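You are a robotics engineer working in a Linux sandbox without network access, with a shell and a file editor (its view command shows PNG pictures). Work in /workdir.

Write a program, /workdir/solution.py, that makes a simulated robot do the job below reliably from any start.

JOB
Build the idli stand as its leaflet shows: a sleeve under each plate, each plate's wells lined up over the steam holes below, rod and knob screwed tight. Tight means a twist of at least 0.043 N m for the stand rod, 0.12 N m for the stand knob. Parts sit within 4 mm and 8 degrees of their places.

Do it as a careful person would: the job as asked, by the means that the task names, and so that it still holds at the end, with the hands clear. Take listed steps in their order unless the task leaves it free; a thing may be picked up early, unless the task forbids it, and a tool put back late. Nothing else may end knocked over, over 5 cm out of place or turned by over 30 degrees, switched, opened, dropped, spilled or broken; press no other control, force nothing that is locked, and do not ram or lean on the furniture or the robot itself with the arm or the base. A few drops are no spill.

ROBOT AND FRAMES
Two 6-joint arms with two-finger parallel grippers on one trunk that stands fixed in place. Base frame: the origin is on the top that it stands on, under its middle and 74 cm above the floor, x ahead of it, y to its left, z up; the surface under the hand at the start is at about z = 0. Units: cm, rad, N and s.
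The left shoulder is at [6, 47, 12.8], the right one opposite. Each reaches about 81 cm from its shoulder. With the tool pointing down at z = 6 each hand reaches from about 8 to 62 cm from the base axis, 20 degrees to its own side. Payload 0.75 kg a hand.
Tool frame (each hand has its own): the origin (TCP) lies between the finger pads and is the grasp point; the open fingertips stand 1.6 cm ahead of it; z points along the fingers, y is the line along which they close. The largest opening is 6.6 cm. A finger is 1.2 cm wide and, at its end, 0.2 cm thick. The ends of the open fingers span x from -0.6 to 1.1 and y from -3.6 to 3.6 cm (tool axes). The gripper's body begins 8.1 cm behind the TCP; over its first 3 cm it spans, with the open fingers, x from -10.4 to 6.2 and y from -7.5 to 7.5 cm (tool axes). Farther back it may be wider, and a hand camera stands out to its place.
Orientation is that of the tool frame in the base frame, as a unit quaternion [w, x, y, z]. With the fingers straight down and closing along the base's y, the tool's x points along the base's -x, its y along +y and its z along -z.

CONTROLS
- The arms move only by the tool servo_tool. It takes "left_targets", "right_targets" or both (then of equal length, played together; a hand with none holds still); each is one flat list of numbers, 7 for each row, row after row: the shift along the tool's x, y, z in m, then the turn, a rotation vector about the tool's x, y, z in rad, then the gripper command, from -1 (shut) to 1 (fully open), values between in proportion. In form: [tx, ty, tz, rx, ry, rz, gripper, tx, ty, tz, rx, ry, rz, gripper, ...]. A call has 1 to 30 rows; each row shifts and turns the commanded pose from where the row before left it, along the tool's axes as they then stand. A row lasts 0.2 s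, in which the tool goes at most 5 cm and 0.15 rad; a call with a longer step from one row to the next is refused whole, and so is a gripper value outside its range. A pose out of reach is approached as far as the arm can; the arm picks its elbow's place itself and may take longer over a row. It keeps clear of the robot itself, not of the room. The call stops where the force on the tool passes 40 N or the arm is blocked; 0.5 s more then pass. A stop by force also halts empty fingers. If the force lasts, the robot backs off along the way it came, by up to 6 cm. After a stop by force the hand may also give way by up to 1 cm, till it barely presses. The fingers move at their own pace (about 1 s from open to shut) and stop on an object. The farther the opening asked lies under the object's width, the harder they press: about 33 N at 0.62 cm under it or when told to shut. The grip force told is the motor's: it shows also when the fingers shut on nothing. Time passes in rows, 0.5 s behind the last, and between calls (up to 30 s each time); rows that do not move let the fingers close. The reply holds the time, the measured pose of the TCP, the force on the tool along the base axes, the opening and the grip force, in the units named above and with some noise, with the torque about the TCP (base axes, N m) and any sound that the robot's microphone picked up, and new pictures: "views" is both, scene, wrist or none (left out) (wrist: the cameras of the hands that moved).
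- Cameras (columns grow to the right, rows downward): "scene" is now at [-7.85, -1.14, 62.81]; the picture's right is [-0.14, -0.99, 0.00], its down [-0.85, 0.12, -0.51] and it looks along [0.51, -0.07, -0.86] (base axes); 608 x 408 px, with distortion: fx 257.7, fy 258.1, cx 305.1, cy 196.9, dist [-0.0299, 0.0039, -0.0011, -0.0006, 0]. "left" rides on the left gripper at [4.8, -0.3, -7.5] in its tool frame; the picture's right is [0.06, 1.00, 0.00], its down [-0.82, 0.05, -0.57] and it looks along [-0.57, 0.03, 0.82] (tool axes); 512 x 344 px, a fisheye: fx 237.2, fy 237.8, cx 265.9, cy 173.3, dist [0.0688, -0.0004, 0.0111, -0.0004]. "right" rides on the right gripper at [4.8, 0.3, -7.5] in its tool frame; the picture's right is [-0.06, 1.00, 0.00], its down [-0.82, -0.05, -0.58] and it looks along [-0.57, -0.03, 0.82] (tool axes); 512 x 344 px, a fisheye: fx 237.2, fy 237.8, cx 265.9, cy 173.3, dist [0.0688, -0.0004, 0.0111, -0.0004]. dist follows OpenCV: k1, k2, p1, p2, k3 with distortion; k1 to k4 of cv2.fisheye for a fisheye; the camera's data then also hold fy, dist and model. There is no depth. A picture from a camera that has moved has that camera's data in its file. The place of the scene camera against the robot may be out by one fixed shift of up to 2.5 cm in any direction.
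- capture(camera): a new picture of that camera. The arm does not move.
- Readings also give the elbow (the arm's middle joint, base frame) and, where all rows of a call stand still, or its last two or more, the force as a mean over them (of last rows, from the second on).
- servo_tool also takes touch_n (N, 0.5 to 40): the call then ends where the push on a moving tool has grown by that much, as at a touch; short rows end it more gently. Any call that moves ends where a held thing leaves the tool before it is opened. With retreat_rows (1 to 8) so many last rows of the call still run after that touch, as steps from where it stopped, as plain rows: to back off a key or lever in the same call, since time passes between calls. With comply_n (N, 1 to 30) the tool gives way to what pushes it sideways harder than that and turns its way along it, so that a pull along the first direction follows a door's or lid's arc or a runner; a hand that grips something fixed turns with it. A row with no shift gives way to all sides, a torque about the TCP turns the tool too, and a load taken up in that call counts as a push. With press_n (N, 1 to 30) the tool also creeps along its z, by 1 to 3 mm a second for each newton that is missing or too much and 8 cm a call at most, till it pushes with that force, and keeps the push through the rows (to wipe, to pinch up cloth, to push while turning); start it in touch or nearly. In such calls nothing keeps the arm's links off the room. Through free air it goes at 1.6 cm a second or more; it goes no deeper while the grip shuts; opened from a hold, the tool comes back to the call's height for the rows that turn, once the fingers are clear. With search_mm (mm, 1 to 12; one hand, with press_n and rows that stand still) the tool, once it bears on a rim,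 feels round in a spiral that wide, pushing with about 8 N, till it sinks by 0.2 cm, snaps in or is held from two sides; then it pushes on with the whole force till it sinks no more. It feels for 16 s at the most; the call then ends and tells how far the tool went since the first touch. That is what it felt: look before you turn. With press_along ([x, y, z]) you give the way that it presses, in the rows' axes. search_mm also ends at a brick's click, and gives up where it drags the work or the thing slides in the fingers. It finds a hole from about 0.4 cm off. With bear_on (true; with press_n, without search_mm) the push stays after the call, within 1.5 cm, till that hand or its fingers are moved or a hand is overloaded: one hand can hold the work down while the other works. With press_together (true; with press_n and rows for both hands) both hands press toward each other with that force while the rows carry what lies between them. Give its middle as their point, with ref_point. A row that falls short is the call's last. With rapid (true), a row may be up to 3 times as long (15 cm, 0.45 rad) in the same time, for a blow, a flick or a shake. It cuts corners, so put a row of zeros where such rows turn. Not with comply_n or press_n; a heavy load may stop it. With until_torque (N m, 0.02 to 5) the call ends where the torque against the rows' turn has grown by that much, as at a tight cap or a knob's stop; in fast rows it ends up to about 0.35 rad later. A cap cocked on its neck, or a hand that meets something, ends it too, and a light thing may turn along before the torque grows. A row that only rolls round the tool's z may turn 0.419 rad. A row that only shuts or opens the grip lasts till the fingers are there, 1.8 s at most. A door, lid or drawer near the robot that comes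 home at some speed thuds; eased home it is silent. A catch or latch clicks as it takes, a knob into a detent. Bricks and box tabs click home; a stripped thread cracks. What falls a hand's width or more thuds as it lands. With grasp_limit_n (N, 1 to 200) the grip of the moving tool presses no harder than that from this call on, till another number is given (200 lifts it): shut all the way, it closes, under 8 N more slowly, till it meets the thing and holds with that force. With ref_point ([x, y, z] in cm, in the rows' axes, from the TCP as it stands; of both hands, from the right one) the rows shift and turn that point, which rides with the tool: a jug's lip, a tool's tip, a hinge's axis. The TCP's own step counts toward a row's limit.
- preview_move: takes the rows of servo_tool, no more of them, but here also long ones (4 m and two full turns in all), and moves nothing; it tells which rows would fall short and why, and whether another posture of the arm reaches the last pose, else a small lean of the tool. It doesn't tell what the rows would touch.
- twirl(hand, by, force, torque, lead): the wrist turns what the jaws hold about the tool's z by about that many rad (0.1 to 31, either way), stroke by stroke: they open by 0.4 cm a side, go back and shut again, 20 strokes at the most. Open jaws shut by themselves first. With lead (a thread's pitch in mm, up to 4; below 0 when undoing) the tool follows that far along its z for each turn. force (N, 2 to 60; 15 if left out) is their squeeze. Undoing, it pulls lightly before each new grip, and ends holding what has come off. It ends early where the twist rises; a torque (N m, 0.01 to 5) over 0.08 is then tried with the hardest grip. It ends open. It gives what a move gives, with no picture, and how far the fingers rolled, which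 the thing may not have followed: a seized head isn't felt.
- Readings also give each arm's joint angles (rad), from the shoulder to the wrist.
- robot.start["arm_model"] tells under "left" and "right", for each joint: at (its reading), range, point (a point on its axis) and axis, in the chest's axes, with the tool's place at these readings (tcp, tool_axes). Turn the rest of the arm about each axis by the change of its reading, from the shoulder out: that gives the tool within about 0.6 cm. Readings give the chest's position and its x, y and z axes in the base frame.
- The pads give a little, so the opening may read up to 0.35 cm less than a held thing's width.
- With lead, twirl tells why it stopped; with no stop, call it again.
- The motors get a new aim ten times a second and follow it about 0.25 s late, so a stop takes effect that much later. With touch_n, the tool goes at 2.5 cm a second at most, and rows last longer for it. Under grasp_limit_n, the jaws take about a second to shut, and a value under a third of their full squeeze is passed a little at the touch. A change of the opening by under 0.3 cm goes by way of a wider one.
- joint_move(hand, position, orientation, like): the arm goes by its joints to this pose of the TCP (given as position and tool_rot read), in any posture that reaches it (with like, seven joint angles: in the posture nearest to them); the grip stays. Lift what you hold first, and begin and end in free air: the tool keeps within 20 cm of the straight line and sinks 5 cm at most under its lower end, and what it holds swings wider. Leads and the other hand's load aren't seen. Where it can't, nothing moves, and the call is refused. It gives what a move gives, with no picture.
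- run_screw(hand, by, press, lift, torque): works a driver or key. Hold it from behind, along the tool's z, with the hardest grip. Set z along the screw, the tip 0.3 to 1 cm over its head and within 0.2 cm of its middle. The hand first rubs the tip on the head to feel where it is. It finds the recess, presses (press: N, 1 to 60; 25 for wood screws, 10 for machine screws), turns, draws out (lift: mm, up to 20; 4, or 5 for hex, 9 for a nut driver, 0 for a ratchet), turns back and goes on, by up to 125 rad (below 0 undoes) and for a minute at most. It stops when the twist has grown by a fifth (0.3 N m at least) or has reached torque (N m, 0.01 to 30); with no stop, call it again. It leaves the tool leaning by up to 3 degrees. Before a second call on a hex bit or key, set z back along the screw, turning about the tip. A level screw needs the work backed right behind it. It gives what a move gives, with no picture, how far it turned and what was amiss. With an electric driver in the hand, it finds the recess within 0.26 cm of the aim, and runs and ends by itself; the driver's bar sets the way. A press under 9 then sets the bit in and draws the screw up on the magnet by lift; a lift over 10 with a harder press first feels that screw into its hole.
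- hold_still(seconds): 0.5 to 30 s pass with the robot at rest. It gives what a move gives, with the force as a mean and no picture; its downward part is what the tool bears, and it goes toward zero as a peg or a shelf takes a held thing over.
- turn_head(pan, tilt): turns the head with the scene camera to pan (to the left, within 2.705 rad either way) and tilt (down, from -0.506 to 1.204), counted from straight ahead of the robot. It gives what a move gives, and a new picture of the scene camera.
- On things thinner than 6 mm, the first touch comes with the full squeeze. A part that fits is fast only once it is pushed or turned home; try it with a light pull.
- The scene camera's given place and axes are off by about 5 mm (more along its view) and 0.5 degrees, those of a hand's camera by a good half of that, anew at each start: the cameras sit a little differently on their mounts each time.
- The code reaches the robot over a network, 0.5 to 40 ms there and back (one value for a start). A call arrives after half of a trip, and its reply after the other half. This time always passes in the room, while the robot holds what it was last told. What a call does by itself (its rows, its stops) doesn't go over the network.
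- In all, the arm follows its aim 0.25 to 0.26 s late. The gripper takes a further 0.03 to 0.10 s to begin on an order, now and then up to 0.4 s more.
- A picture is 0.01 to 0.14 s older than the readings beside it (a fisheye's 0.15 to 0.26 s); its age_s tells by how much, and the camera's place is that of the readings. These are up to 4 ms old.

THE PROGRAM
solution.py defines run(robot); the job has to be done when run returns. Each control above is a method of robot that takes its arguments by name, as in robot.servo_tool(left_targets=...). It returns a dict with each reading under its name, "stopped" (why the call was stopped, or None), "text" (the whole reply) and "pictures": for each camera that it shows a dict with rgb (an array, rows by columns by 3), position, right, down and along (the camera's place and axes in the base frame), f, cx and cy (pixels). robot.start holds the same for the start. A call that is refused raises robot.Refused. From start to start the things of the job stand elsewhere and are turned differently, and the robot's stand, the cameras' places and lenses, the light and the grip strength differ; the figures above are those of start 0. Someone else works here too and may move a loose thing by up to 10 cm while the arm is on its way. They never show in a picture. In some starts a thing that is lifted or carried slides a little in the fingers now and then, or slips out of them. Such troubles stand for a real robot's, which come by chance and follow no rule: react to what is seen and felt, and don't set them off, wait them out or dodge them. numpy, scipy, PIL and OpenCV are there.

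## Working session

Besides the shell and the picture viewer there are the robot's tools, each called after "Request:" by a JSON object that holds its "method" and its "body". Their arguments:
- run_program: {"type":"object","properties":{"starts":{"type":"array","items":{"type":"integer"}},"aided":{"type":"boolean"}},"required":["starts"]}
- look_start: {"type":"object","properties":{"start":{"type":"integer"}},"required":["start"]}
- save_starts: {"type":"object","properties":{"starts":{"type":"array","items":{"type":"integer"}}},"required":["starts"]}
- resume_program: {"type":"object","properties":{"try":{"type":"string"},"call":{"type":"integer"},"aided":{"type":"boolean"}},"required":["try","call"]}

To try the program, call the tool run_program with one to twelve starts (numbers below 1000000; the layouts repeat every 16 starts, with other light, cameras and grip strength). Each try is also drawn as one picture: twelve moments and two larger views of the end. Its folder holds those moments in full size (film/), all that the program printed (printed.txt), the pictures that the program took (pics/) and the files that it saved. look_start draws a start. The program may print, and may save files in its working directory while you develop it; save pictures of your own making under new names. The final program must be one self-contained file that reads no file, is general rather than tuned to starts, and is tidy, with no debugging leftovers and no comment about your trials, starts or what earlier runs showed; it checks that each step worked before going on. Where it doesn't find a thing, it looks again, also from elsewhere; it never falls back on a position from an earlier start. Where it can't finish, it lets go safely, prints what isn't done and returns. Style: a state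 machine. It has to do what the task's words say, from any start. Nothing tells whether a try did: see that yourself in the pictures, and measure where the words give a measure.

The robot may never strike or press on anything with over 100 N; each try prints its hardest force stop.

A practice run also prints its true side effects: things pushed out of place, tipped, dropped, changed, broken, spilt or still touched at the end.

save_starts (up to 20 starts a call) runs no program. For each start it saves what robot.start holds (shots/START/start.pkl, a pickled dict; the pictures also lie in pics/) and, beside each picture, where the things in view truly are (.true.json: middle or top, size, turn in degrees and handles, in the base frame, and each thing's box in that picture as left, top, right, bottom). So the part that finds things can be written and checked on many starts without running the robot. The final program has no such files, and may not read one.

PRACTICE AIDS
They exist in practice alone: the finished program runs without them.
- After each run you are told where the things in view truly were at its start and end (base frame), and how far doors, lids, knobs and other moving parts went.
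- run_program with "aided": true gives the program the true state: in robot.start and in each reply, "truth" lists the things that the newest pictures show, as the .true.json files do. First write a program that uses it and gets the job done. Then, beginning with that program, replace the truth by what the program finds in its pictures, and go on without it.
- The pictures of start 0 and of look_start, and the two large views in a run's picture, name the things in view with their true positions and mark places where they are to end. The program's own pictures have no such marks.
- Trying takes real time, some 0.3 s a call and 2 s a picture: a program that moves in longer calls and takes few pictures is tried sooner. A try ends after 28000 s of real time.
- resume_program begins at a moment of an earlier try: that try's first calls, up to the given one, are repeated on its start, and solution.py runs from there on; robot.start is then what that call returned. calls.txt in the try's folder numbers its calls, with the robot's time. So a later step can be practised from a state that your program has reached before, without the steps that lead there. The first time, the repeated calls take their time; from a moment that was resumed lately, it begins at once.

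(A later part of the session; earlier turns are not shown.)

```bash
cd /workdir && cat dev/surv.py && cat dev/tplan.py && cat dev/har.py && cat dev/go.sh
```

```text
import sys,pickle,json,glob; sys.path.insert(0,'/workdir/dev')
from lib import load
from ex import *
def survey(s,fix=True):
    L=load(f'/workdir/runs/{25 if s<12 else 26:03d}_start{s}'); r=L[-1][2]; v=View(r['pictures']['scene']); T=t0(s)
    for t in r['truth']:
        if not any(norm(np.subtract(t['centre'],u['centre']))<.5 for u in T): T.append(t)
    if not fix: return r,v,T
    P=find_plates(v,(-5,70,-75,65),True); pl=[t for t in T if t['name']=='idli plate']
    pr=[(p,min(pl,key=lambda t:apart(t['centre'],p.pose[:3,3]))) for p in P]
    f=lambda x:np.concatenate([(lambda c:v.pixels(carry(inverse(c),[*t['centre'][:2],1.5]))-v.pixels(carry(p.local,[0,0,1.5])))(pose(v.told[:3,3]+x[3:],turn(x[:3])@v.told[:3,:3])) for p,t in pr]+[x/([.02]*3+[3]*3)])
    x=least_squares(f,np.zeros(6)).x; v.pose=pose(v.told[:3,3]+x[3:],turn(x[:3])@v.told[:3,:3]); v.np=len(P); v.x=x; return r,v,T
if __name__=='__main__':
    ims=[]
    for s in range(16):
        r,v,T=survey(s); print(s,v.np,len(T),v.x[:3]/DEG,v.x[3:],v.told[:3,3])
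        im=v.rgb[20:330,40:570].astype(np.uint8)[...,::-1].copy(); cv2.putText(im,str(s),(4,14),0,.5,(0,255,255),1); ims.append(im)
    cv2.imwrite('/workdir/pics/m.png',np.vstack([np.hstack(ims[i:i+4]) for i in range(0,16,4)]))
"""offline: kinematic dry run of the planning on the surveyed layouts"""
import sys,time; sys.path.insert(0,'/workdir/dev')
from surv import *
import core
class FakeRobot:
    Refused=RuntimeError
    def __init__(s,r): s.start=dict(r)
def setarm(arm,T):
    q=arm.model.joints_for(T); assert np.isfinite(q).all(); t=chain(q)[2]; r=arm.rig.reading
    r[arm.side+'_position']=t[:3,3]+SHOULDER[arm.side]; r[arm.side+'_tool_rot']=np.roll(Rotation.from_matrix(t[:3,:3]).as_quat(),1); r[arm.side+'_grip_width']=arm.span
def trav(h,T,log):
    a=h.arm; t=time.time(); q=a.model.joints_for(T)
    try:
        w=Room(a,h.bench.things,a.span,a.load).route(q,2.5); log.append(f'{len(w)}'+('!%.1f'%(time.time()-t) if time.time()-t>1 else ''))
    except Trouble: log.append('NOWAY')
    setarm(a,T)
def desc(T): 
    z=T[:3,2]; y=T[:3,1]; return f'az{heading(np.cross(y,Z))/DEG:.0f} t{np.arccos(-z[2])/DEG:.0f}'
def dry(s,verbose):
    r,v,T=survey(s); job=Job(FakeRobot(r)); b=job.bench; b.frame(v); b.survey(v)
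    for h in job.hands: setarm(h.arm,PARKING[h.arm.side])
    out=[f'L{s}',str(len(b.loose))]; t0=time.time()
    for k,kind in enumerate(ORDER):
        log=[]
        try:
            if not any(p.kind==kind for p in b.loose): b.loose.append(Thing('sleeve',pose(np.array([t['centre'] for t in T if 'spacer' in t['name'] and t['centre'][2]<1.2][0])*[1,1,0])@LYING[0]))
            job.plan(); h=job.hand; a=h.arm; p=job.part; a.span=HANDLING[kind].opening
            if kind=='rod': sides(a,*viewpoints(a,b.things,raised(job.grip,9),carry(p.pose,ROD_LENGTH*Z)+STUB_POINTS,1.5),carry(p.pose,ROD_LENGTH*Z))
            trav(h,backed_off(job.grip),log); b.loose.remove(p); a.load=Thing(kind,inverse(job.grip)@p.pose); a.span=HANDLING[kind].width; setarm(a,raised(job.grip,7))
            E=job.choose_seat()
            if kind=='rod':
                trav(h,raised(E,4),log); setarm(a,raised(E,1.6)); print('   rod',desc(job.grip),desc(E))
            else:
                V=sides(a,*viewpoints(a,b.things,raised(E,3.5),b.rod_top+STUB_POINTS,1.5),b.rod_top)
                for x in V[:2]: trav(h,x,log)
                log.append(str([np.r_[x[:3,3]-raised(E,3.5)[:3,3],turn_of(x[:3,:3]@E[:3,:3].T)[2]/DEG].round().astype(int).tolist() for x in V]).replace(' ','')); trav(h,raised(E,3.3),log)
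            setarm(a,raised(job.seat,job.fall)@inverse(a.load.pose)@pose(-6*Z)); a.load=None; a.span=6.6
            b.stack.append(Thing(kind,job.seat.copy()))
            if kind=='rod':
                b.stack[0].pose[2,3]=.6; setarm(a,PARKING[a.side]); f0=b.foot.place.copy()
                for x in job.hands: x.take_hold=x.inspect=lambda *q,**k:None; x.arm.slide=lambda *q,**k:None
                job.hold_foot(); out.append('shift%.1f'%apart(f0,b.foot.place))
            else:
                pl=kind=='plate'; pts=job.seat[:3,3]+(np.array([PLATE_FLOOR*Z,*WELLS]) if pl else np.array([[0,0,2.4],[0,0,.5]]))
                tl,c=vantages(a,b.things,pts,*((19,(12,25,0),4) if pl else (15,(25,38,12),3))); log.append(f'chk{np.isfinite(c).sum()}')
            trav(h,PARKING[a.side],log)
            line=f'{kind[0]}{a.side[0].upper()} {desc(job.grip)}>{desc(E)} f{job.fall:.1f} '+' '.join(log)
            if verbose or 'NOWAY' in line or '!' in line or 'chk0' in line: print('  ',k,line)
            out.append(f'{kind[0]}{a.side[0].upper()}'+(f'{job.fall:.0f}' if job.fall>1 else ''))
        except Trouble as e:
            print('  ',k,kind,'TROUBLE',e,log); break
    print(' '.join(out),'%.0fs'%(time.time()-t0),flush=True)
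for s in sys.argv[2:]: dry(int(s),sys.argv[1]=='v')
"""dev harness: runs core.Job with logging (trace.txt, log.pkl, job_<call>.pkl)"""
import sys,os,time,pickle,functools,glob,traceback; sys.path.insert(0,'/workdir/dev')
from lib import Rec,load
import core
from core import *
np.set_printoptions(precision=2,suppress=True,linewidth=200)
S=type('S',(),{})(); S.G=np.eye(4); S.f=None; S.job=None; S.stop=None; S.quiet=0; S.dump=True; S.fits=[]; S.peek=True
NAMES={'plate':'idli plate','sleeve':'spacer sleeve','foot':'idli stand foot','rod':'stand rod','knob':'stand knob'}
def log(*a):
    if S.f: print(f'{S.rob.n:4d}',*a,file=S.f,flush=True)
def tru(kind,near):
    T=[t for t in getattr(S.rob,'lastt',None) or [] if t['name']==NAMES[kind]] if 'lastt' in S.rob.__dict__ else []
    if not T: return None
    t=dict(min(T,key=lambda t:norm(carry(S.G,t['centre'])-near))); t['c']=carry(S.G,t['centre']); return t
def vs(kind,mid):
    t=tru(kind,mid)
    return '' if t is None else f"| true {t['centre']} err {mid-t['c']} yaw {t['yaw']} tilt {t.get('tilt')}"
def gauge_from(T):
    pl=[np.array(t['centre'][:2]) for t in T if t['name']=='idli plate']; M=np.array(S.job.rig.calibration.marks)[:,:2]
    A=np.array([min(pl,key=lambda p:apart(p,m)) for m in M])
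    x=least_squares(lambda x:(A@about(2,x[2])[:2,:2].T+x[:2]-M).ravel(),np.zeros(3),loss='soft_l1',f_scale=.1).x
    S.G=standing(x[0],x[1],0,x[2]); log('gauge',x)
class Stop(BaseException): pass
def patch(owner,name,after):
    f=getattr(owner,name)
    @functools.wraps(f)
    def g(*a,**k):
        r=f(*a,**k)
        try: after(r,*a,**k)
        except Exception: log('LOGERR',traceback.format_exc()[-300:])
        return r
    setattr(owner,name,g)
def state(name):
    f=getattr(Job,name)
    @functools.wraps(f)
    def g(job):
        if S.dump:
            rb,rd=job.rig.robot,job.rig.reading; job.rig.robot=job.rig.reading=None
            pickle.dump((job,name,S.G),open(f'job_{S.rob.n:04d}_{name}.pkl','wb')); job.rig.robot,job.rig.reading=rb,rd
        log(f'== {name} n={len(job.bench.stack)} {job.hand.arm.side} t={job.rig.reading["time_s"]:.0f} real={time.time()-S.t0:.0f}')
        if S.stop and S.stop(job,name): raise Stop
        try: r=f(job)
        except Trouble as e: log('TROUBLE',e); raise
        except Exception as e:
            if not S.dump: raise
            log('CRASH',traceback.format_exc()); raise Trouble('CRASH '+repr(e))
        if name=='calibrate' and S.rob.__dict__.get('lastt'): gauge_from(S.T0)
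        if name=='map_table': S.T0=S.rob.__dict__.get('lastt')
        if name=='survey':
            b=job.bench; log('  loose',''.join(p.kind[0].upper() if p.lying else p.kind[0] for p in b.loose),'foot',b.foot and b.foot.place[:2],vs('foot',b.foot.middle+.33*Z) if b.foot else '')
        if name=='plan' and r==job.pick: log('  ',job.hand.arm.side,job.part.kind,job.part.middle,desc(job.grip),'ASIDE' if job.aside is not None else '')
        return r
    setattr(Job,name,g)
def desc(T): return f'az{heading(np.cross(T[:3,1],Z))/DEG:.0f} t{np.arccos(np.clip(-T[2,2],-1,1))/DEG:.0f}'
def on_plates(r,view,area,**k):
    if k.get('height') and sys._getframe(2).f_code.co_name=='find_seated': log('    plates',[(f.pose[:3,3].round(2).tolist(),'yaw %.1f q%.2f'%(heading(f.pose[:,0])/DEG+30,f.quality),vs('plate',f.pose[:3,3]+1.2*Z)) for f in r])
def on_seek(r,view,shape,guess,slack,enough=0,up=2):
    who=sys._getframe(up).f_code.co_name
    if who in('rate','find_foot') or who=='refit' and sys._getframe(up+2).f_code.co_name!='inspect' or sys._getframe(up+1).f_code.co_name=='find_foot': return
    d=nudge_of(inverse(guess)@r.pose); log(f'    seek {who} q{r.quality:.2f} s{r.shown:.2f} d{d[3:]} r{(d[:3]/DEG).round(1)}'); S.fits.append((S.rob.n,who,r,shape))
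def on_look(r,h,exact=False):
    if h.arm.load: p=h.held; m=p.middle; log('    held',p.kind,m,'tilt %.1f yaw %.1f w %.2f'%(np.arccos(min(p.pose[2,2],1))/DEG,heading(p.pose[:,0])/DEG+30,h.arm.opening),vs(p.kind,m))
def on_slide(r,a,goal,*x,**k):
    t=a.tool; log('    slide',a.side[0],'z %.1f miss'%goal[2,3],t[:3,3]-goal[:3,3],(turn_of(t[:3,:3]@goal[:3,:3].T)/DEG).round(1),'F',a.read('contact_force'))
def on_rows(r,a,steps,**k):
    if steps[:,2].sum()>.5 and abs(steps[:,:2]).max()==0: log('    roll %.1f'%steps[:,2].sum(),k,str(a.rig.reading['stopped'])[:20],'q6 %.2f'%a.joints[5],'M',a.read('moment'),'F',a.read('contact_force'),a.tool[:3,3],a.opening)
def peek(h,tag):
    h.arm.run_rows(np.zeros((4,6))); M=h.arm.read('moment'); h.arm.view(True); T=S.rob.lastt
    log('    TRUE',tag,'M',M,'q6 %.3f'%h.arm.joints[5],[(t['name'][-4:],t['centre'][2],t['yaw']) for t in T if apart(carry(S.G,t['centre']),h.bench.foot.place)<2 and t['centre'][2]>14],[t['centre'] for t in T if t['name']=='stand knob'])
def knob_trials():
    wb,ls=Hand.wind_back,Hand.leave_screw
    def wind_back(h,kind,place):
        if kind=='knob': peek(h,'before wind back'); S.place=place
        wb(h,kind,place)
    def tighten(h,kind,place,torque,rate,old=Hand.tighten):
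        if kind=='rod': return old(h,kind,place,torque,rate)
        for torque,opt in [(.16,{}),(.16,{}),(.16,{'press_n':10}),(.25,{}),(.25,{'press_n':15}),(.35,{'press_n':15}),(.5,{'press_n':20})]:
            try:
                h.wind_back(kind,place); h.shut_on(kind); peek(h,'shut')
                r=h.arm.run_rows(rolling(2.3,rate=.08),until_torque=torque,**opt); peek(h,f'{torque} {opt} {r}')
                if opt: h.arm.aim=h.arm.told
            except Trouble as e: log('TROUBLE',e)
    Hand.wind_back,Hand.tighten=wind_back,tighten
def install():
    for n,f in list(vars(Job).items()):
        if n in STATES: state(n)
    patch(core,'seek_thin',lambda r,v,s,g,*a,**k:on_seek(r,v,s,g,0,0,3)); patch(core,'find_plates',on_plates); patch(core,'pinpoint',lambda r,g,f,w:log('    pinpoint',w,r,vs('knob',r+1.6*Z) if 'knob' in w else ''))
    patch(core,'seek',on_seek); patch(Hand,'look',on_look); patch(Arm,'slide',on_slide); patch(Arm,'run_rows',on_rows)
    patch(core,'intersect',lambda r,g,*a:log('    intersect',r[0],'miss %.2f'%r[1],'moved',r[0]-g,vs('rod',r[0]+(ROD_LENGTH/2*Z if r[0][2]<8 else -ROD_LENGTH/2*Z))))
    patch(Hand,'inspect',lambda r,h,p,near:log('    inspect',p.kind,p.middle,vs(p.kind,p.middle)))
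    patch(Calibration,'solve',lambda r,c:log('    solve',len(r),'med %.1f max %.1f'%(np.median(r),r.max())))
    patch(Job,'choose_seat',lambda r,j:log('    seat',desc(r),'fall',j.fall))
    patch(Job,'peck',lambda r,j,a:log('    peck',a,'depth %.2f'%r,'foot',j.bench.foot.place))
    patch(core,'refit',lambda r,v,p,s:sys._getframe(2).f_code.co_name=='inspect' and log('    refit %.2f'%r[0]))
    patch(core,'newcomers',lambda r,*a:log('    newcomers',[p.middle for p in r]))
    patch(Job,'examine',lambda r,j,g,*a:log('    examine',g.middle,'->',r and (r.kind,r.middle,r.pose[:3,2],vs(r.kind,r.middle))))
    patch(Hand,'let_go',lambda r,h,k:log('    let go'))
import re
STATES=set(re.findall(r'self\.(\w+)',' '.join(l for l in open('/workdir/dev/core.py').read().split('class Job')[1].split('\n') if 'return' in l or 'state =' in l)))|{'clear_view'}
STATES={n for n in STATES if callable(vars(Job).get(n)) and vars(Job)[n].__code__.co_argcount==1}-{'seats','choose_seat','missing','entry','is_patient','tip_at','peck','off_hole','candidates'}
def rundir(run): return glob.glob(f'/workdir/runs/{run:03d}_*')[0] if isinstance(run,int) else '/workdir/runs/'+run
def loadjob(run,call,name='*'):
    return pickle.load(open(sorted(glob.glob(f'{rundir(run)}/job_{call:04d}_{name}.pkl'),key=os.path.getmtime)[0],'rb'))
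def begin(robot,resume=None,stop=None):
    install(); S.rob=Rec(robot); S.f=open('trace.txt','w'); S.t0=time.time(); S.stop=stop
    if resume:
        job,name,S.G=loadjob(*resume); job.rig.robot=S.rob; job.rig.reading=robot.start; S.rob.n=resume[1]; open('offset','w').write(str(resume[1]))
        fresh=Job(S.rob)
        for k,v in vars(fresh).items(): vars(job).setdefault(k,v)
        job.troubles=Counter()
        for k,v in vars(fresh.bench).items(): vars(job.bench).setdefault(k,v)
    else: job,name=Job(S.rob),'clear_view'
    S.job=job; return job,name
def main(robot,resume=None,stop=None,pre=None):
    if pre: pre()
    job,name=begin(robot,resume,stop)
    log('real start',time.time())
    try: job.run(getattr(job,name))
    except Stop: print('stopped')
    except Exception: print(traceback.format_exc()[-600:])
    print('calls',S.rob.n,'real %.0f'%(time.time()-S.t0),'stack',len(job.bench.stack),'troubles',job.troubles)
class Replay:
    Refused=RuntimeError
    def __init__(s,run,call):
        d=rundir(run); s.L=load(d); s.off=int(open(d+'/offset').read()) if os.path.exists(d+'/offset') else 0; s.n=call
        s.start=[e[2] for e in s.L[:call-s.off+1] if 'left_position' in e[2]][-1]
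    def __getattr__(s,name):
        if name.startswith('_') or name=='lastt': raise AttributeError(name)
        def call(**k):
            s.n+=1
            if s.n-s.off>=len(s.L): raise Stop
            e=s.L[s.n-s.off]; assert e[0]==name,(s.n,e[0],name)
            if e[2].get('truth'): s.lastt=e[2]['truth']
            return e[2]
        return call
def replay(run,call,name='*'):
    "job at that call, fed with the logged replies"
    job,name,S.G=loadjob(run,call,name); S.rob=job.rig.robot=Replay(run,call); job.rig.reading=S.rob.start; S.job=job; S.dump=False; S.f=sys.stdout; S.t0=time.time()
    for k,v in vars(Job(S.rob)).items(): vars(job).setdefault(k,v)
    return job,name
#!/bin/bash
# go.sh "args for har.main"  -> writes the dev solution.py
cd /workdir; python3 dev/build.py
cat > solution.py <<F
import os; os.environ['OMP_NUM_THREADS']='1'
import sys; sys.path.insert(0,'/workdir/dev')
import har
def run(robot): har.main(robot,$1)
F
```

```bash
cd /workdir && cat src/80_job.py
```

```text
# -------------------------------------------------------------------------- the state machine

PATIENCE = 9                 # troubles with one part before the job is given up
GIVE = 0.15                  # of the fingers, when they push the rod against something


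class Job:
    """Each state is a method that does one step, checks it and returns the next state."""

    def __init__(self, robot):
        self.rig, self.bench = Rig(robot), Bench()
        self.hands = [Hand(arm, self.bench) for arm in self.rig.arms]
        self.hand = self.hands[0]       # the hand at work
        self.part = self.grip = None    # what it is to take, and how
        self.aside = None               # where it is to put that down, if it cannot fit it from that grip
        self.taken = False              # whether a part has been lifted and not been seen at rest since
        self.before = None              # the picture of the table before that
        self.lost_at = None             # where the hand was at the last trouble
        self.seat = self.fall = None    # where its load is to go, and from how high
        self.top = None                 # the top of the rod as that hand has measured it
        self.calibrated = False
        self.over_rod = False           # whether the load would go on the rod if it fell
        self.twist = 0.0                # by how much the plates below the top one are turned off their places
        self.heights = {}               # of rod and knob before they were turned
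        self.tight = set()
        self.misses = 0                 # tries to fit the present load
        self.troubles = Counter()       # by the number of parts on the stand

    @property
    def helper(self):
        return next(hand for hand in self.hands if hand is not self.hand)

    @property
    def wanted(self):
        """The kind of part that goes on next."""
        return ORDER[len(self.bench.stack)]

    def run(self, state):
        while state:
            try:
                state = state()
            except Trouble as trouble:
                print(f"{state.__name__}: {trouble}")
                state = self.recover if self.is_patient() else self.give_up

    def is_patient(self):
        """Counts a trouble and tells whether to go on."""
        self.troubles[len(self.bench.stack)] += 1
        return self.troubles[len(self.bench.stack)] < PATIENCE

    # Getting to know the robot and the table.

    def clear_view(self):
        """Measures the fingers in their cameras and swings both arms up and aside."""
        for arm in self.rig.arms:
            self.rig.calibration.add_fingers(arm.side, find_fingers(self.rig.robot.start["pictures"][arm.side], arm))
            waist = arm.joints[0]
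            drawn_in = placed(pointing(0, [0])[0], 0 * Z, (SHOULDER[arm.side] + 25 * level(waist)) * (1, 1, 0) + 29 * Z)
            arm.follow(arm.model.joints_for(np.array([drawn_in, PARKING[arm.side]])), 23)
        return self.map_table

    def map_table(self):
        self.rig.call("turn_head", pan=0.0, tilt=1.0)
        calibration, view = self.rig.calibration, self.rig.scene_view()
        for fit in find_plates(view, (-5, 70, -75, 65), rough=True):
            calibration.add_plate(fit, 5)
        if len(calibration.marks) < 3:
            raise Trouble("too few plates are in sight")
        calibration.solve()
        view.pose = calibration.scene_pose(view.told)
        self.bench.frame(view)
        self.bench.survey(view)
        return self.calibrate

    def calibrate(self):
        """Each arm looks at the plates on its side in six postures."""
        calibration = self.rig.calibration
        postures = [(-50, 10, 20), (40, 25, 28), (50, 0, 20), (-40, 20, 28), (-30, 25, 21), (60, 5, 25)]
        for hand in self.hands:
            shoulder = SHOULDER[hand.arm.side]
            plates = sorted(calibration.marks, key=lambda mark: apart(mark, shoulder))[:3]
            for index, (aside, tilt, distance) in enumerate(postures):
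                point = np.array([*plates[index // 2][:2], PLATE_FLOOR])
                tools, cost = vantages(hand.arm, self.bench.things, point[None], distance, [tilt], 8, least=4)
                cost += 8 * abs(wrap(heading(tools[:, :3, 1]) - heading(point - shoulder) - (90 + aside) * DEG))
                if np.isfinite(cost).any():
                    hand.go(tools[cost.argmin()], margin=5)
                    view = hand.look(exact=True)
                    for fit in find_plates(view, around(view.eye, 35), rough=True):
                        calibration.add_plate(fit, 7)
                    misses = calibration.solve()
            hand.park()
        if np.median(misses) > 5:
            raise Trouble("the pictures of the plates do not agree")
        self.bench.loose, self.bench.leaflet, self.calibrated = [], None, True
        return self.survey

    def survey(self):
        for hand in (self.hand, self.helper):
            hand.park()
        if not self.calibrated:
            return self.map_table
        view = self.rig.scene_view()
        self.bench.frame(view)
        self.bench.survey(view)
        if not self.taken:
            self.before = view.smooth.astype(np.uint8)
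        return self.choose

    def choose(self):
        """Settles on the next step."""
        stack, load = self.bench.stack, self.hand.arm.load
        if load and (self.aside is not None or self.misses > 4):
            return self.put_down
        if load:
            return self.bring_rod if load.kind == "rod" else self.aim
        if self.taken:
            return self.retrace
        if stack and "rod" not in self.tight:
            return self.hold_foot
        if len(stack) == len(ORDER):
            return self.finish if "knob" in self.tight else self.screw_knob
        return self.plan if self.bench.foot and self.candidates() else self.search

    def candidates(self):
        return [part for part in self.bench.loose if part.kind == self.wanted and part.failures < 5]

    # Parts that are lost, or that do not rest in the usual way.

    def views_of(self, place, distance):
        """Pictures of a place from new sides, by the nearer hand first."""
        for hand in sorted(self.hands, key=lambda hand: apart(place, SHOULDER[hand.arm.side])):
            if hand is not self.hand:
                self.hand.park()
                self.hand = hand
            yield from hand.views_of(place[None], distance, (15, 0, 30, 45), 3)

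    def examine(self, guess, reach=2.5):
        """Looks closely, from two sides, for a part near a guess; returns it if it is the wanted kind."""
        views = list(itertools.islice(self.views_of(guess.middle, 16 if guess.small else 21), 2))
        part = find_fallen(views, guess, reach, self.bench.supports(below=guess.middle[2]))
        is_wanted = part and part.kind == self.wanted
        if is_wanted and self.bench.stack and norm(part.place - self.seats()[0][0, :3, 3]) < 1:
            self.bench.stack.append(part)
        elif part:
            self.bench.enter(part)
        return part if is_wanted else None

    def look_closer(self):
        if not self.examine(self.part):
            self.part.failures += 3
        return self.survey

    def retrace(self):
        """Looks for a part that has fallen where the picture of the table has changed.  The rod
        falls on its tip and topples away from there."""
        bench, self.taken = self.bench, False
        view = self.rig.scene_view().without(bench.fittings + [bench.leaflet] * bool(bench.leaflet))
        guesses = newcomers(view, self.before, bench.area, bench.supports(), self.wanted)
        part = next(filter(None, map(self.examine, guesses)), None)
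        if self.wanted == "rod":
            bench.rod_in_holder = not part
            if part and (part.middle - self.lost_at)[:2] @ part.pose[:2, 2] < 0:
                part.pose = part.pose @ end_over_end(ROD_LENGTH)
        return self.survey

    def search(self):
        """Goes over the table with the cameras of the hands, outward from where the last part was,
        and looks into the dishes as well."""
        bench, kind = self.bench, self.wanted
        bench.loose = [part for part in bench.loose if part.kind != kind]
        small = bench.foot and kind in TUMBLES
        dishes = (bench.plates[-1:] or [bench.foot]) + [part for part in bench.loose if part.kind == "plate"]
        if small and any(self.examine(Thing(kind, raised(dish.pose, 1)), 5.6) for dish in dishes):
            return self.survey
        near, far, right, left = bench.area
        spots = [np.array([x, y, 1.0]) for x in np.linspace(near + 10, far - 10, 4)
                 for y in np.linspace(right + 10, left - 10, 6)]
        for spot in sorted(spots, key=lambda spot: apart(spot, self.part.place if self.part else Z)):
            for view in itertools.islice(self.views_of(spot, 26), 1):
                area = bench.on_table(around(spot, 18))
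                if small:
                    clear = view.without([thing for thing in bench.solids if not thing.small and thing.kind != "holder"])
                    guesses = [Thing(kind, standing(*place[:2])) for place in grey_spots(clear, area, 1.4, 2.0, 0.25)]
                else:
                    bench.take_in(view, area)
                    guesses = [Thing(kind, at) for at in plate_spots(view, area, 1.0) if kind == "plate"]
                if bench.foot and self.candidates() or any(map(self.examine, guesses[:3])):
                    return self.survey
        raise Trouble(f"no {kind if bench.foot else 'foot'} is to be found")

    # Taking a part.

    def seats(self):
        """The poses in which the next part may come to rest, and the height at which it enters."""
        bench = self.bench
        kind, yaws = self.wanted, AZIMUTHS
        if kind == "plate" and bench.plates:
            yaws = heading(bench.plates[-1].pose[:, 0]) - self.twist + WELL_STEP * (np.arange(3) + 0.5)
        entry = BOSS_TOP if kind == "rod" else bench.rod_top[2] - HANDLING[kind].mouth
        return standing(*bench.foot.place[:2], SEATS[len(bench.stack)], yaws), entry

    def reluctance(self, part):
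        """Parts that are in the way, or soon will be, go first, and then those that need a special grip."""
        distance = apart(part.middle, self.bench.foot.place)
        urgent = part.small and distance < 13 or part.askew or part.middle[2] - part.depth > BOARD[2] + 0.3
        return 0.12 * distance + 4 * part.failures - 5 * part.lying - 20 * urgent

    def best_fit(self, part, things):
        """The hand and the grip with which a part is best taken and then fitted, if there are any."""
        options, others = [], [thing for thing in things if thing is not part]
        for hand in self.hands:
            tools, cost = grip_costs(hand.arm, part, others)
            holds = ways_up(part, inverse(tools) @ part.pose)
            fitting, _ = fit_costs(hand.arm, part.kind, holds.reshape(-1, 4, 4), *self.seats(), others)
            cost = cost + fitting.min(1).reshape(holds.shape[:2]).min(0)
            options += [(price, (hand, tool, None)) for price, tool in zip(cost, tools) if np.isfinite(price)]
        return min(options, key=lambda option: option[0], default=(0, None))[1]

    def best_detour(self, part, things):
        """A hand, a grip and a place to put a part down, from which it can be fitted."""
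        others = [thing for thing in things if thing is not part]
        options = [(price, hand, tool) for hand in self.hands if part.small or part.lying
                   for tool, price in zip(*grip_costs(hand.arm, part, others, any_way=True))]
        for _, hand, tool in sorted(options, key=lambda option: option[0])[:6]:
            for rest in free_rests(hand.arm, part, tool, others):
                if self.best_fit(Thing(part.kind, rest), others):
                    return hand, tool, rest
        return None

    def plan(self):
        """Chooses the next part, the arm and the grip."""
        tries = [(self.reluctance(part) + extra, part, way) for part in self.candidates()
                 for extra, way in ((0, self.best_fit), (14, self.best_detour))]
        for price, part, way in sorted(tries, key=lambda entry: entry[0]):
            self.part, in_holder = part, part.kind == "rod" and not part.lying
            if not part.examined and not in_holder and (part.lying or part.failures or way == self.best_detour):
                return self.look_closer
            choice = way(part, self.bench.things)
            if choice:
                self.hand, self.grip, self.aside = choice
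                return self.pick
        raise Trouble(f"no {self.wanted} can be taken and fitted")

    def pick(self):
        hand, part = self.hand, self.part
        part.failures, part.examined = part.failures + 1, False
        hold = hand.take_hold(part, self.grip)
        self.bench.loose.remove(part)
        self.bench.rod_in_holder &= part.kind != "rod"
        hand.arm.load, self.misses, self.taken = Thing(part.kind, hold), 0, True
        hand.arm.slide(raised(hand.arm.tool, 7), 10)
        hand.look()
        return self.choose

    def put_down(self):
        """Sets the load down on the place chosen for it, or else where it was taken."""
        hand, part = self.hand, self.part
        if self.aside is not None:
            part.pose = self.aside
        goal = part.pose @ inverse(hand.arm.load.pose)
        hand.go(raised(goal, 7))
        hand.arm.home_in(raised(goal, 4), hand.arm.load.place, 0.1)
        hand.arm.slide(raised(goal, 0.1), 4, free=False)
        self.bench.loose.append(part)
        self.bench.rod_in_holder |= part.kind == "rod" and not part.lying
        self.taken = False
        hand.let_go(part.kind)
        raise Trouble(f"the {part.kind} was put down to be taken anew")

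    def choose_seat(self):
        """Settles how the load is to go on; returns the tool's pose as it enters."""
        arm, (seats, entry) = self.hand.arm, self.seats()
        holds = ways_up(self.part, arm.load.pose)
        cost, falls = fit_costs(arm, arm.load.kind, holds, seats, entry, self.bench.things)
        way, spin = cheapest(list(np.ndindex(cost.shape)), cost, f"fit the {arm.load.kind}")
        arm.load.pose, self.part.pose = holds[way], ways_up(self.part, self.part.pose)[way]
        self.seat, self.fall = seats[spin], falls[way, spin]
        return raised(self.seat, entry - self.seat[2, 3]) @ inverse(arm.load.pose)

    # The rod.

    def tip_at(self, height, aside=0 * Z):
        """The tool's pose when the tip of the rod is so high over the hole of the foot, and so far beside it."""
        tip = self.bench.foot.place + (BOSS_TOP + height) * Z + aside
        return pose(tip, self.seat[:3, :3]) @ inverse(self.hand.arm.load.pose)

    def off_hole(self):
        """The tool's pose from which its camera shows the hole of the foot beside the tip of the rod."""
        return self.tip_at(0) @ pose((0.4, 1.5, -4.5))

    def peck(self, aside):
        """Lowers the tip of the rod on the foot; returns how deep it gets."""
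        hand, arm = self.hand, self.hand.arm
        hand.find_hole()
        arm.home_in(self.tip_at(0.5, aside), arm.load.place, 0.08, (2.2, 1, 0))
        arm.slide(self.tip_at(-0.85, aside), 3, free=False)
        return BOSS_TOP - GIVE - hand.held.place[2]

    def bring_rod(self):
        """Holds the rod over the foot and feels, beside the hole, how far down its tip reaches."""
        arm = self.hand.arm
        self.choose_seat()
        self.hand.go(self.off_hole())
        arm.load.pose = arm.load.pose @ pose(self.peck(0.7 * arm.tool[:3, 1]) * Z)
        return self.insert_rod

    def insert_rod(self):
        """Tries the hole where it is seen, and then a little to each side."""
        hand, arm = self.hand, self.hand.arm
        for aside in (0 * Z, 0 * Z, *0.14 * level(np.array([0, 180, 90, 270]) * DEG)):
            arm.slide(raised(arm.tool, 2))
            arm.slide(self.off_hole())
            if self.peck(aside) > 0.25:
                arm.slide(raised(arm.tool, 0.05), 3, free=False)
                self.bench.stack.append(Thing("rod", standing(*self.bench.foot.place[:2], SEATS[0])))
                self.taken = False
                hand.let_go("rod")
                return self.survey
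        raise Trouble("the rod does not go into the foot")

    def hold_foot(self):
        """One hand holds the foot, and draws it a little way if the other cannot stand upright over it."""
        bench, foot, options = self.bench, self.bench.foot, []
        shifts = np.vstack([0 * Z] + [length * level(AZIMUTHS) for length in (1.5, 2.5, 3.3, 4, 6, 9, 12)])
        small = np.array([part.middle for part in bench.loose if part.small] + [-99 * X])
        crowding = np.maximum(12 - cdist(foot.place + shifts, small).min(1), 0)
        lengths, others = norm(shifts, axis=1), [thing for thing in bench.things if thing not in (foot, *bench.stack)]
        for hand in self.hands:
            room = Room(hand.arm, others, FULL_OPENING)
            clear = room.gaps(foot.place + np.linspace(0.3 * shifts, shifts, 8)).min(0) > FOOT_RADIUS + 0.4
            farther = norm((foot.place + shifts - SHOULDER[hand.arm.other.side])[:, :2], axis=1)
            cost = (room.cost(hand.upright_over(foot.place + shifts + 27 * Z)) + np.clip(farther - 59, 0, 6)
                    + 0.4 * lengths + 10 * (lengths > 4.2) + 0.3 * crowding)
            options += [(price, hand, shift) for price, shift in zip(np.where(clear | (lengths == 0), cost, np.inf), shifts)]
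        _, self.hand, shift = cheapest(options, [option[0] for option in options], "turn the rod")
        helper, turning = self.helper, Thing("turning hand", shifted(foot.pose, shift))
        tools, cost = grip_costs(helper.arm, foot, bench.things)
        cost += Room(helper.arm, others + [turning], 2).cost(shifted(tools, shift), 0.3)
        helper.take_hold(foot, cheapest(tools, cost, "hold the foot"))
        if shift.any():
            helper.arm.slide(shifted(helper.arm.tool, shift), 4, free=False)
        bench.move_stand(foot.place + shift)
        helper.inspect(foot, near=False)
        bench.move_stand(foot.place)
        foot.pose = standing(*foot.place[:2])
        return self.screw_rod

    def screw_rod(self):
        """Runs the rod in with a light grip, and then turns it with the hardest till the fingers slip."""
        hand = self.hand
        hand.arm.span = HANDLING["rod"].opening
        top = hand.find_rod_top(hand.upright_over(self.bench.rod_top + 4 * Z))
        to_go, place = top[2] - self.heights.setdefault("rod", top[2]) + SCREWED_IN, top - 2.0 * Z
        hand.straddle(place)
        hand.run_in("rod", place, min(to_go, SCREWED_IN), 15)
        hand.tighten("rod", place, 0.055, 0.15)
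        hand.arm.run_rows(rolling(0.9, rate=0.1))
        hand.leave_screw("rod")
        self.helper.let_go("foot")
        self.bench.stack[0].pose[2, 3] = SEATS[0] - SCREWED_IN
        return self.check_rod

    def check_rod(self):
        """A rod that is tight has sunk by the length of its thread."""
        top = self.hand.find_rod_top(self.hand.upright_over(self.bench.rod_top + 4 * Z))
        if self.heights["rod"] - top[2] < SCREWED_IN / 2:
            raise Trouble("the rod has not sunk")
        self.tight.add("rod")
        return self.survey

    # Sleeves, plates and knob.

    def aim(self):
        self.misses += 1
        self.top = self.hand.find_rod_top(raised(self.choose_seat(), 3.5))
        self.seat = shifted(self.seat, self.top - self.bench.rod_top)
        self.seat[:2, 3] = self.top[:2]
        return self.thread

    def tool_at(self, depth):
        """The tool's pose when the rod's top is so far inside the hole of the load."""
        load = self.hand.arm.load
        return pose(self.top - (HANDLING[load.kind].mouth + depth) * Z, self.seat[:3, :3]) @ inverse(load.pose)

    def entry(self):
        """Where the top of the rod is, seen from the mouth of the load's hole."""
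        load = self.hand.held
        return self.top - carry(load.pose, HANDLING[load.kind].mouth * Z)

    def thread(self):
        """Brings the hole of the load over the top of the rod and on to it."""
        hand, arm = self.hand, self.hand.arm
        way = HANDLING[arm.load.kind]
        hand.go(self.tool_at(-3))
        self.over_rod = True
        for heights in ((1.1, 0), (2.3, 1, 0), (2.3, 1, 0)):
            arm.home_in(self.tool_at(-0.5), carry(arm.load.pose, way.mouth * Z), 0.12, heights)
            hand.look()
            if norm(self.entry()[:2]) < 0.17:
                break
        for push in (0.9, 1.4):
            arm.slide(self.tool_at(push), 3, free=False)
            hand.look()
            if self.entry()[2] > way.entered:
                return self.release if arm.load.kind == "knob" else self.lower
        arm.slide(raised(arm.tool, 3.5))
        self.over_rod = False
        return self.choose

    def lower(self):
        arm = self.hand.arm
        goal = raised(self.seat, self.fall) @ inverse(arm.load.pose)
        start = (arm.tool - goal)[2, 3]
        for height, speed in ((start - 1.5, 3), (1.2, 7), (0, 4), (0, 3)):
            if 0 <= height < (arm.tool - goal)[2, 3] - 0.25:
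                arm.slide(raised(goal, height), speed, free=False)
        return self.release

    def release(self):
        kind, stack = self.wanted, self.bench.stack
        stack.append(Thing(kind, standing(*self.top[:2], SEATS[len(stack)], heading(self.seat[:, 0]))))
        self.over_rod = False
        self.hand.let_go(kind)
        return self.check

    def check(self):
        """Looks whether the part sits in its place."""
        bench, part = self.bench, self.bench.stack[-1]
        self.hand.arm.span = FULL_OPENING
        fit = self.hand.find_seated(part)
        if not fit:
            bench.stack.pop()
            raise Trouble(f"the {part.kind} is not on the stand")
        self.taken = False
        if part.kind == "plate":
            part.pose = standing(*part.place, heading(fit.pose[:, 0]))
            if len(bench.plates) > 1:
                error = wrap(heading(part.pose[:, 0]) - heading(bench.plates[-2].pose[:, 0]) - WELL_STEP / 2, WELL_STEP)
                if max(abs(error), abs(self.twist + error)) > 4.5 * DEG:
                    return self.turn_plate
                self.twist += error
        return self.survey

    def turn_plate(self):
        """Takes the top plate by its rim once more and sets it down as it should be turned."""
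        bench, hand, plate = self.bench, self.hand, self.bench.stack[-1]
        if not self.is_patient():
            raise Trouble("a plate does not line up")
        tools, cost = grip_costs(hand.arm, plate, bench.things)
        hold = hand.take_hold(plate, cheapest(tools, cost, "turn the plate"))
        self.top[:2] = plate.place[:2]
        bench.stack.pop()
        hand.arm.load, self.over_rod = Thing("plate", hold), True
        hand.look()
        seats, _ = self.seats()
        self.seat = seats[abs(wrap(heading(seats[:, :, 0]) - heading(hand.held.pose[:, 0]))).argmin()]
        self.seat[:3, 3] = hand.held.place
        hand.arm.slide(raised(self.seat, 0.6) @ inverse(hand.arm.load.pose), 4, free=False)
        hand.look()
        return self.lower

    def screw_knob(self):
        bench, knob = self.bench, self.bench.stack[-1]
        others = [thing for thing in bench.things if thing not in (knob, bench.stack[0])]
        costs = [Room(hand.arm, others, FULL_OPENING).cost(hand.upright_over(knob.place + np.outer([3, 7], Z))).max()
                 for hand in self.hands]
        hand = self.hand = cheapest(self.hands, costs, "turn the knob")
        hand.arm.span = HANDLING["knob"].opening
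        place = hand.find_knob(knob)
        to_go = place[2] - self.heights.setdefault("knob", place[2]) + SCREWED_IN
        place = place + 3.3 * Z
        hand.straddle(place)
        hand.run_in("knob", place, min(to_go, SCREWED_IN), 8)
        hand.tighten("knob", place, 0.18, 0.08)
        hand.leave_screw("knob")
        knob.pose[2, 3] = SEATS[-1] - SCREWED_IN
        return self.check_knob

    def check_knob(self):
        if self.heights["knob"] - self.hand.find_knob(self.bench.stack[-1])[2] < SCREWED_IN / 2:
            raise Trouble("the knob has not sunk")
        self.tight.add("knob")
        return self.survey

    # The ends.

    def recover(self):
        """Frees the hands after a trouble."""
        arm = self.hand.arm
        self.lost_at = arm.tool[:3, 3]
        with contextlib.suppress(Trouble):
            self.hand.look()
        if self.over_rod and (not arm.load or self.entry()[2] > HANDLING[arm.load.kind].entered):
            return self.release
        self.over_rod = False
        for hand in (self.hand, self.helper):
            hand.back_away()
        return self.survey

    def finish(self):
        print("The idli stand is built.")

    def give_up(self):
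        steps = [self.put_down] * bool(self.hand.arm.load)
        for step in steps + [move for hand in self.hands for move in (hand.back_away, hand.park)]:
            with contextlib.suppress(Trouble):
                step()
        left = [f"fit the {kind}" for kind in ORDER[len(self.bench.stack):]]
        left += [f"tighten the {kind}" for kind in ("rod", "knob") if kind not in self.tight]
        print("Not done:", ", ".join(left))


def run(robot):
    job = Job(robot)
    job.run(job.clear_view)
```

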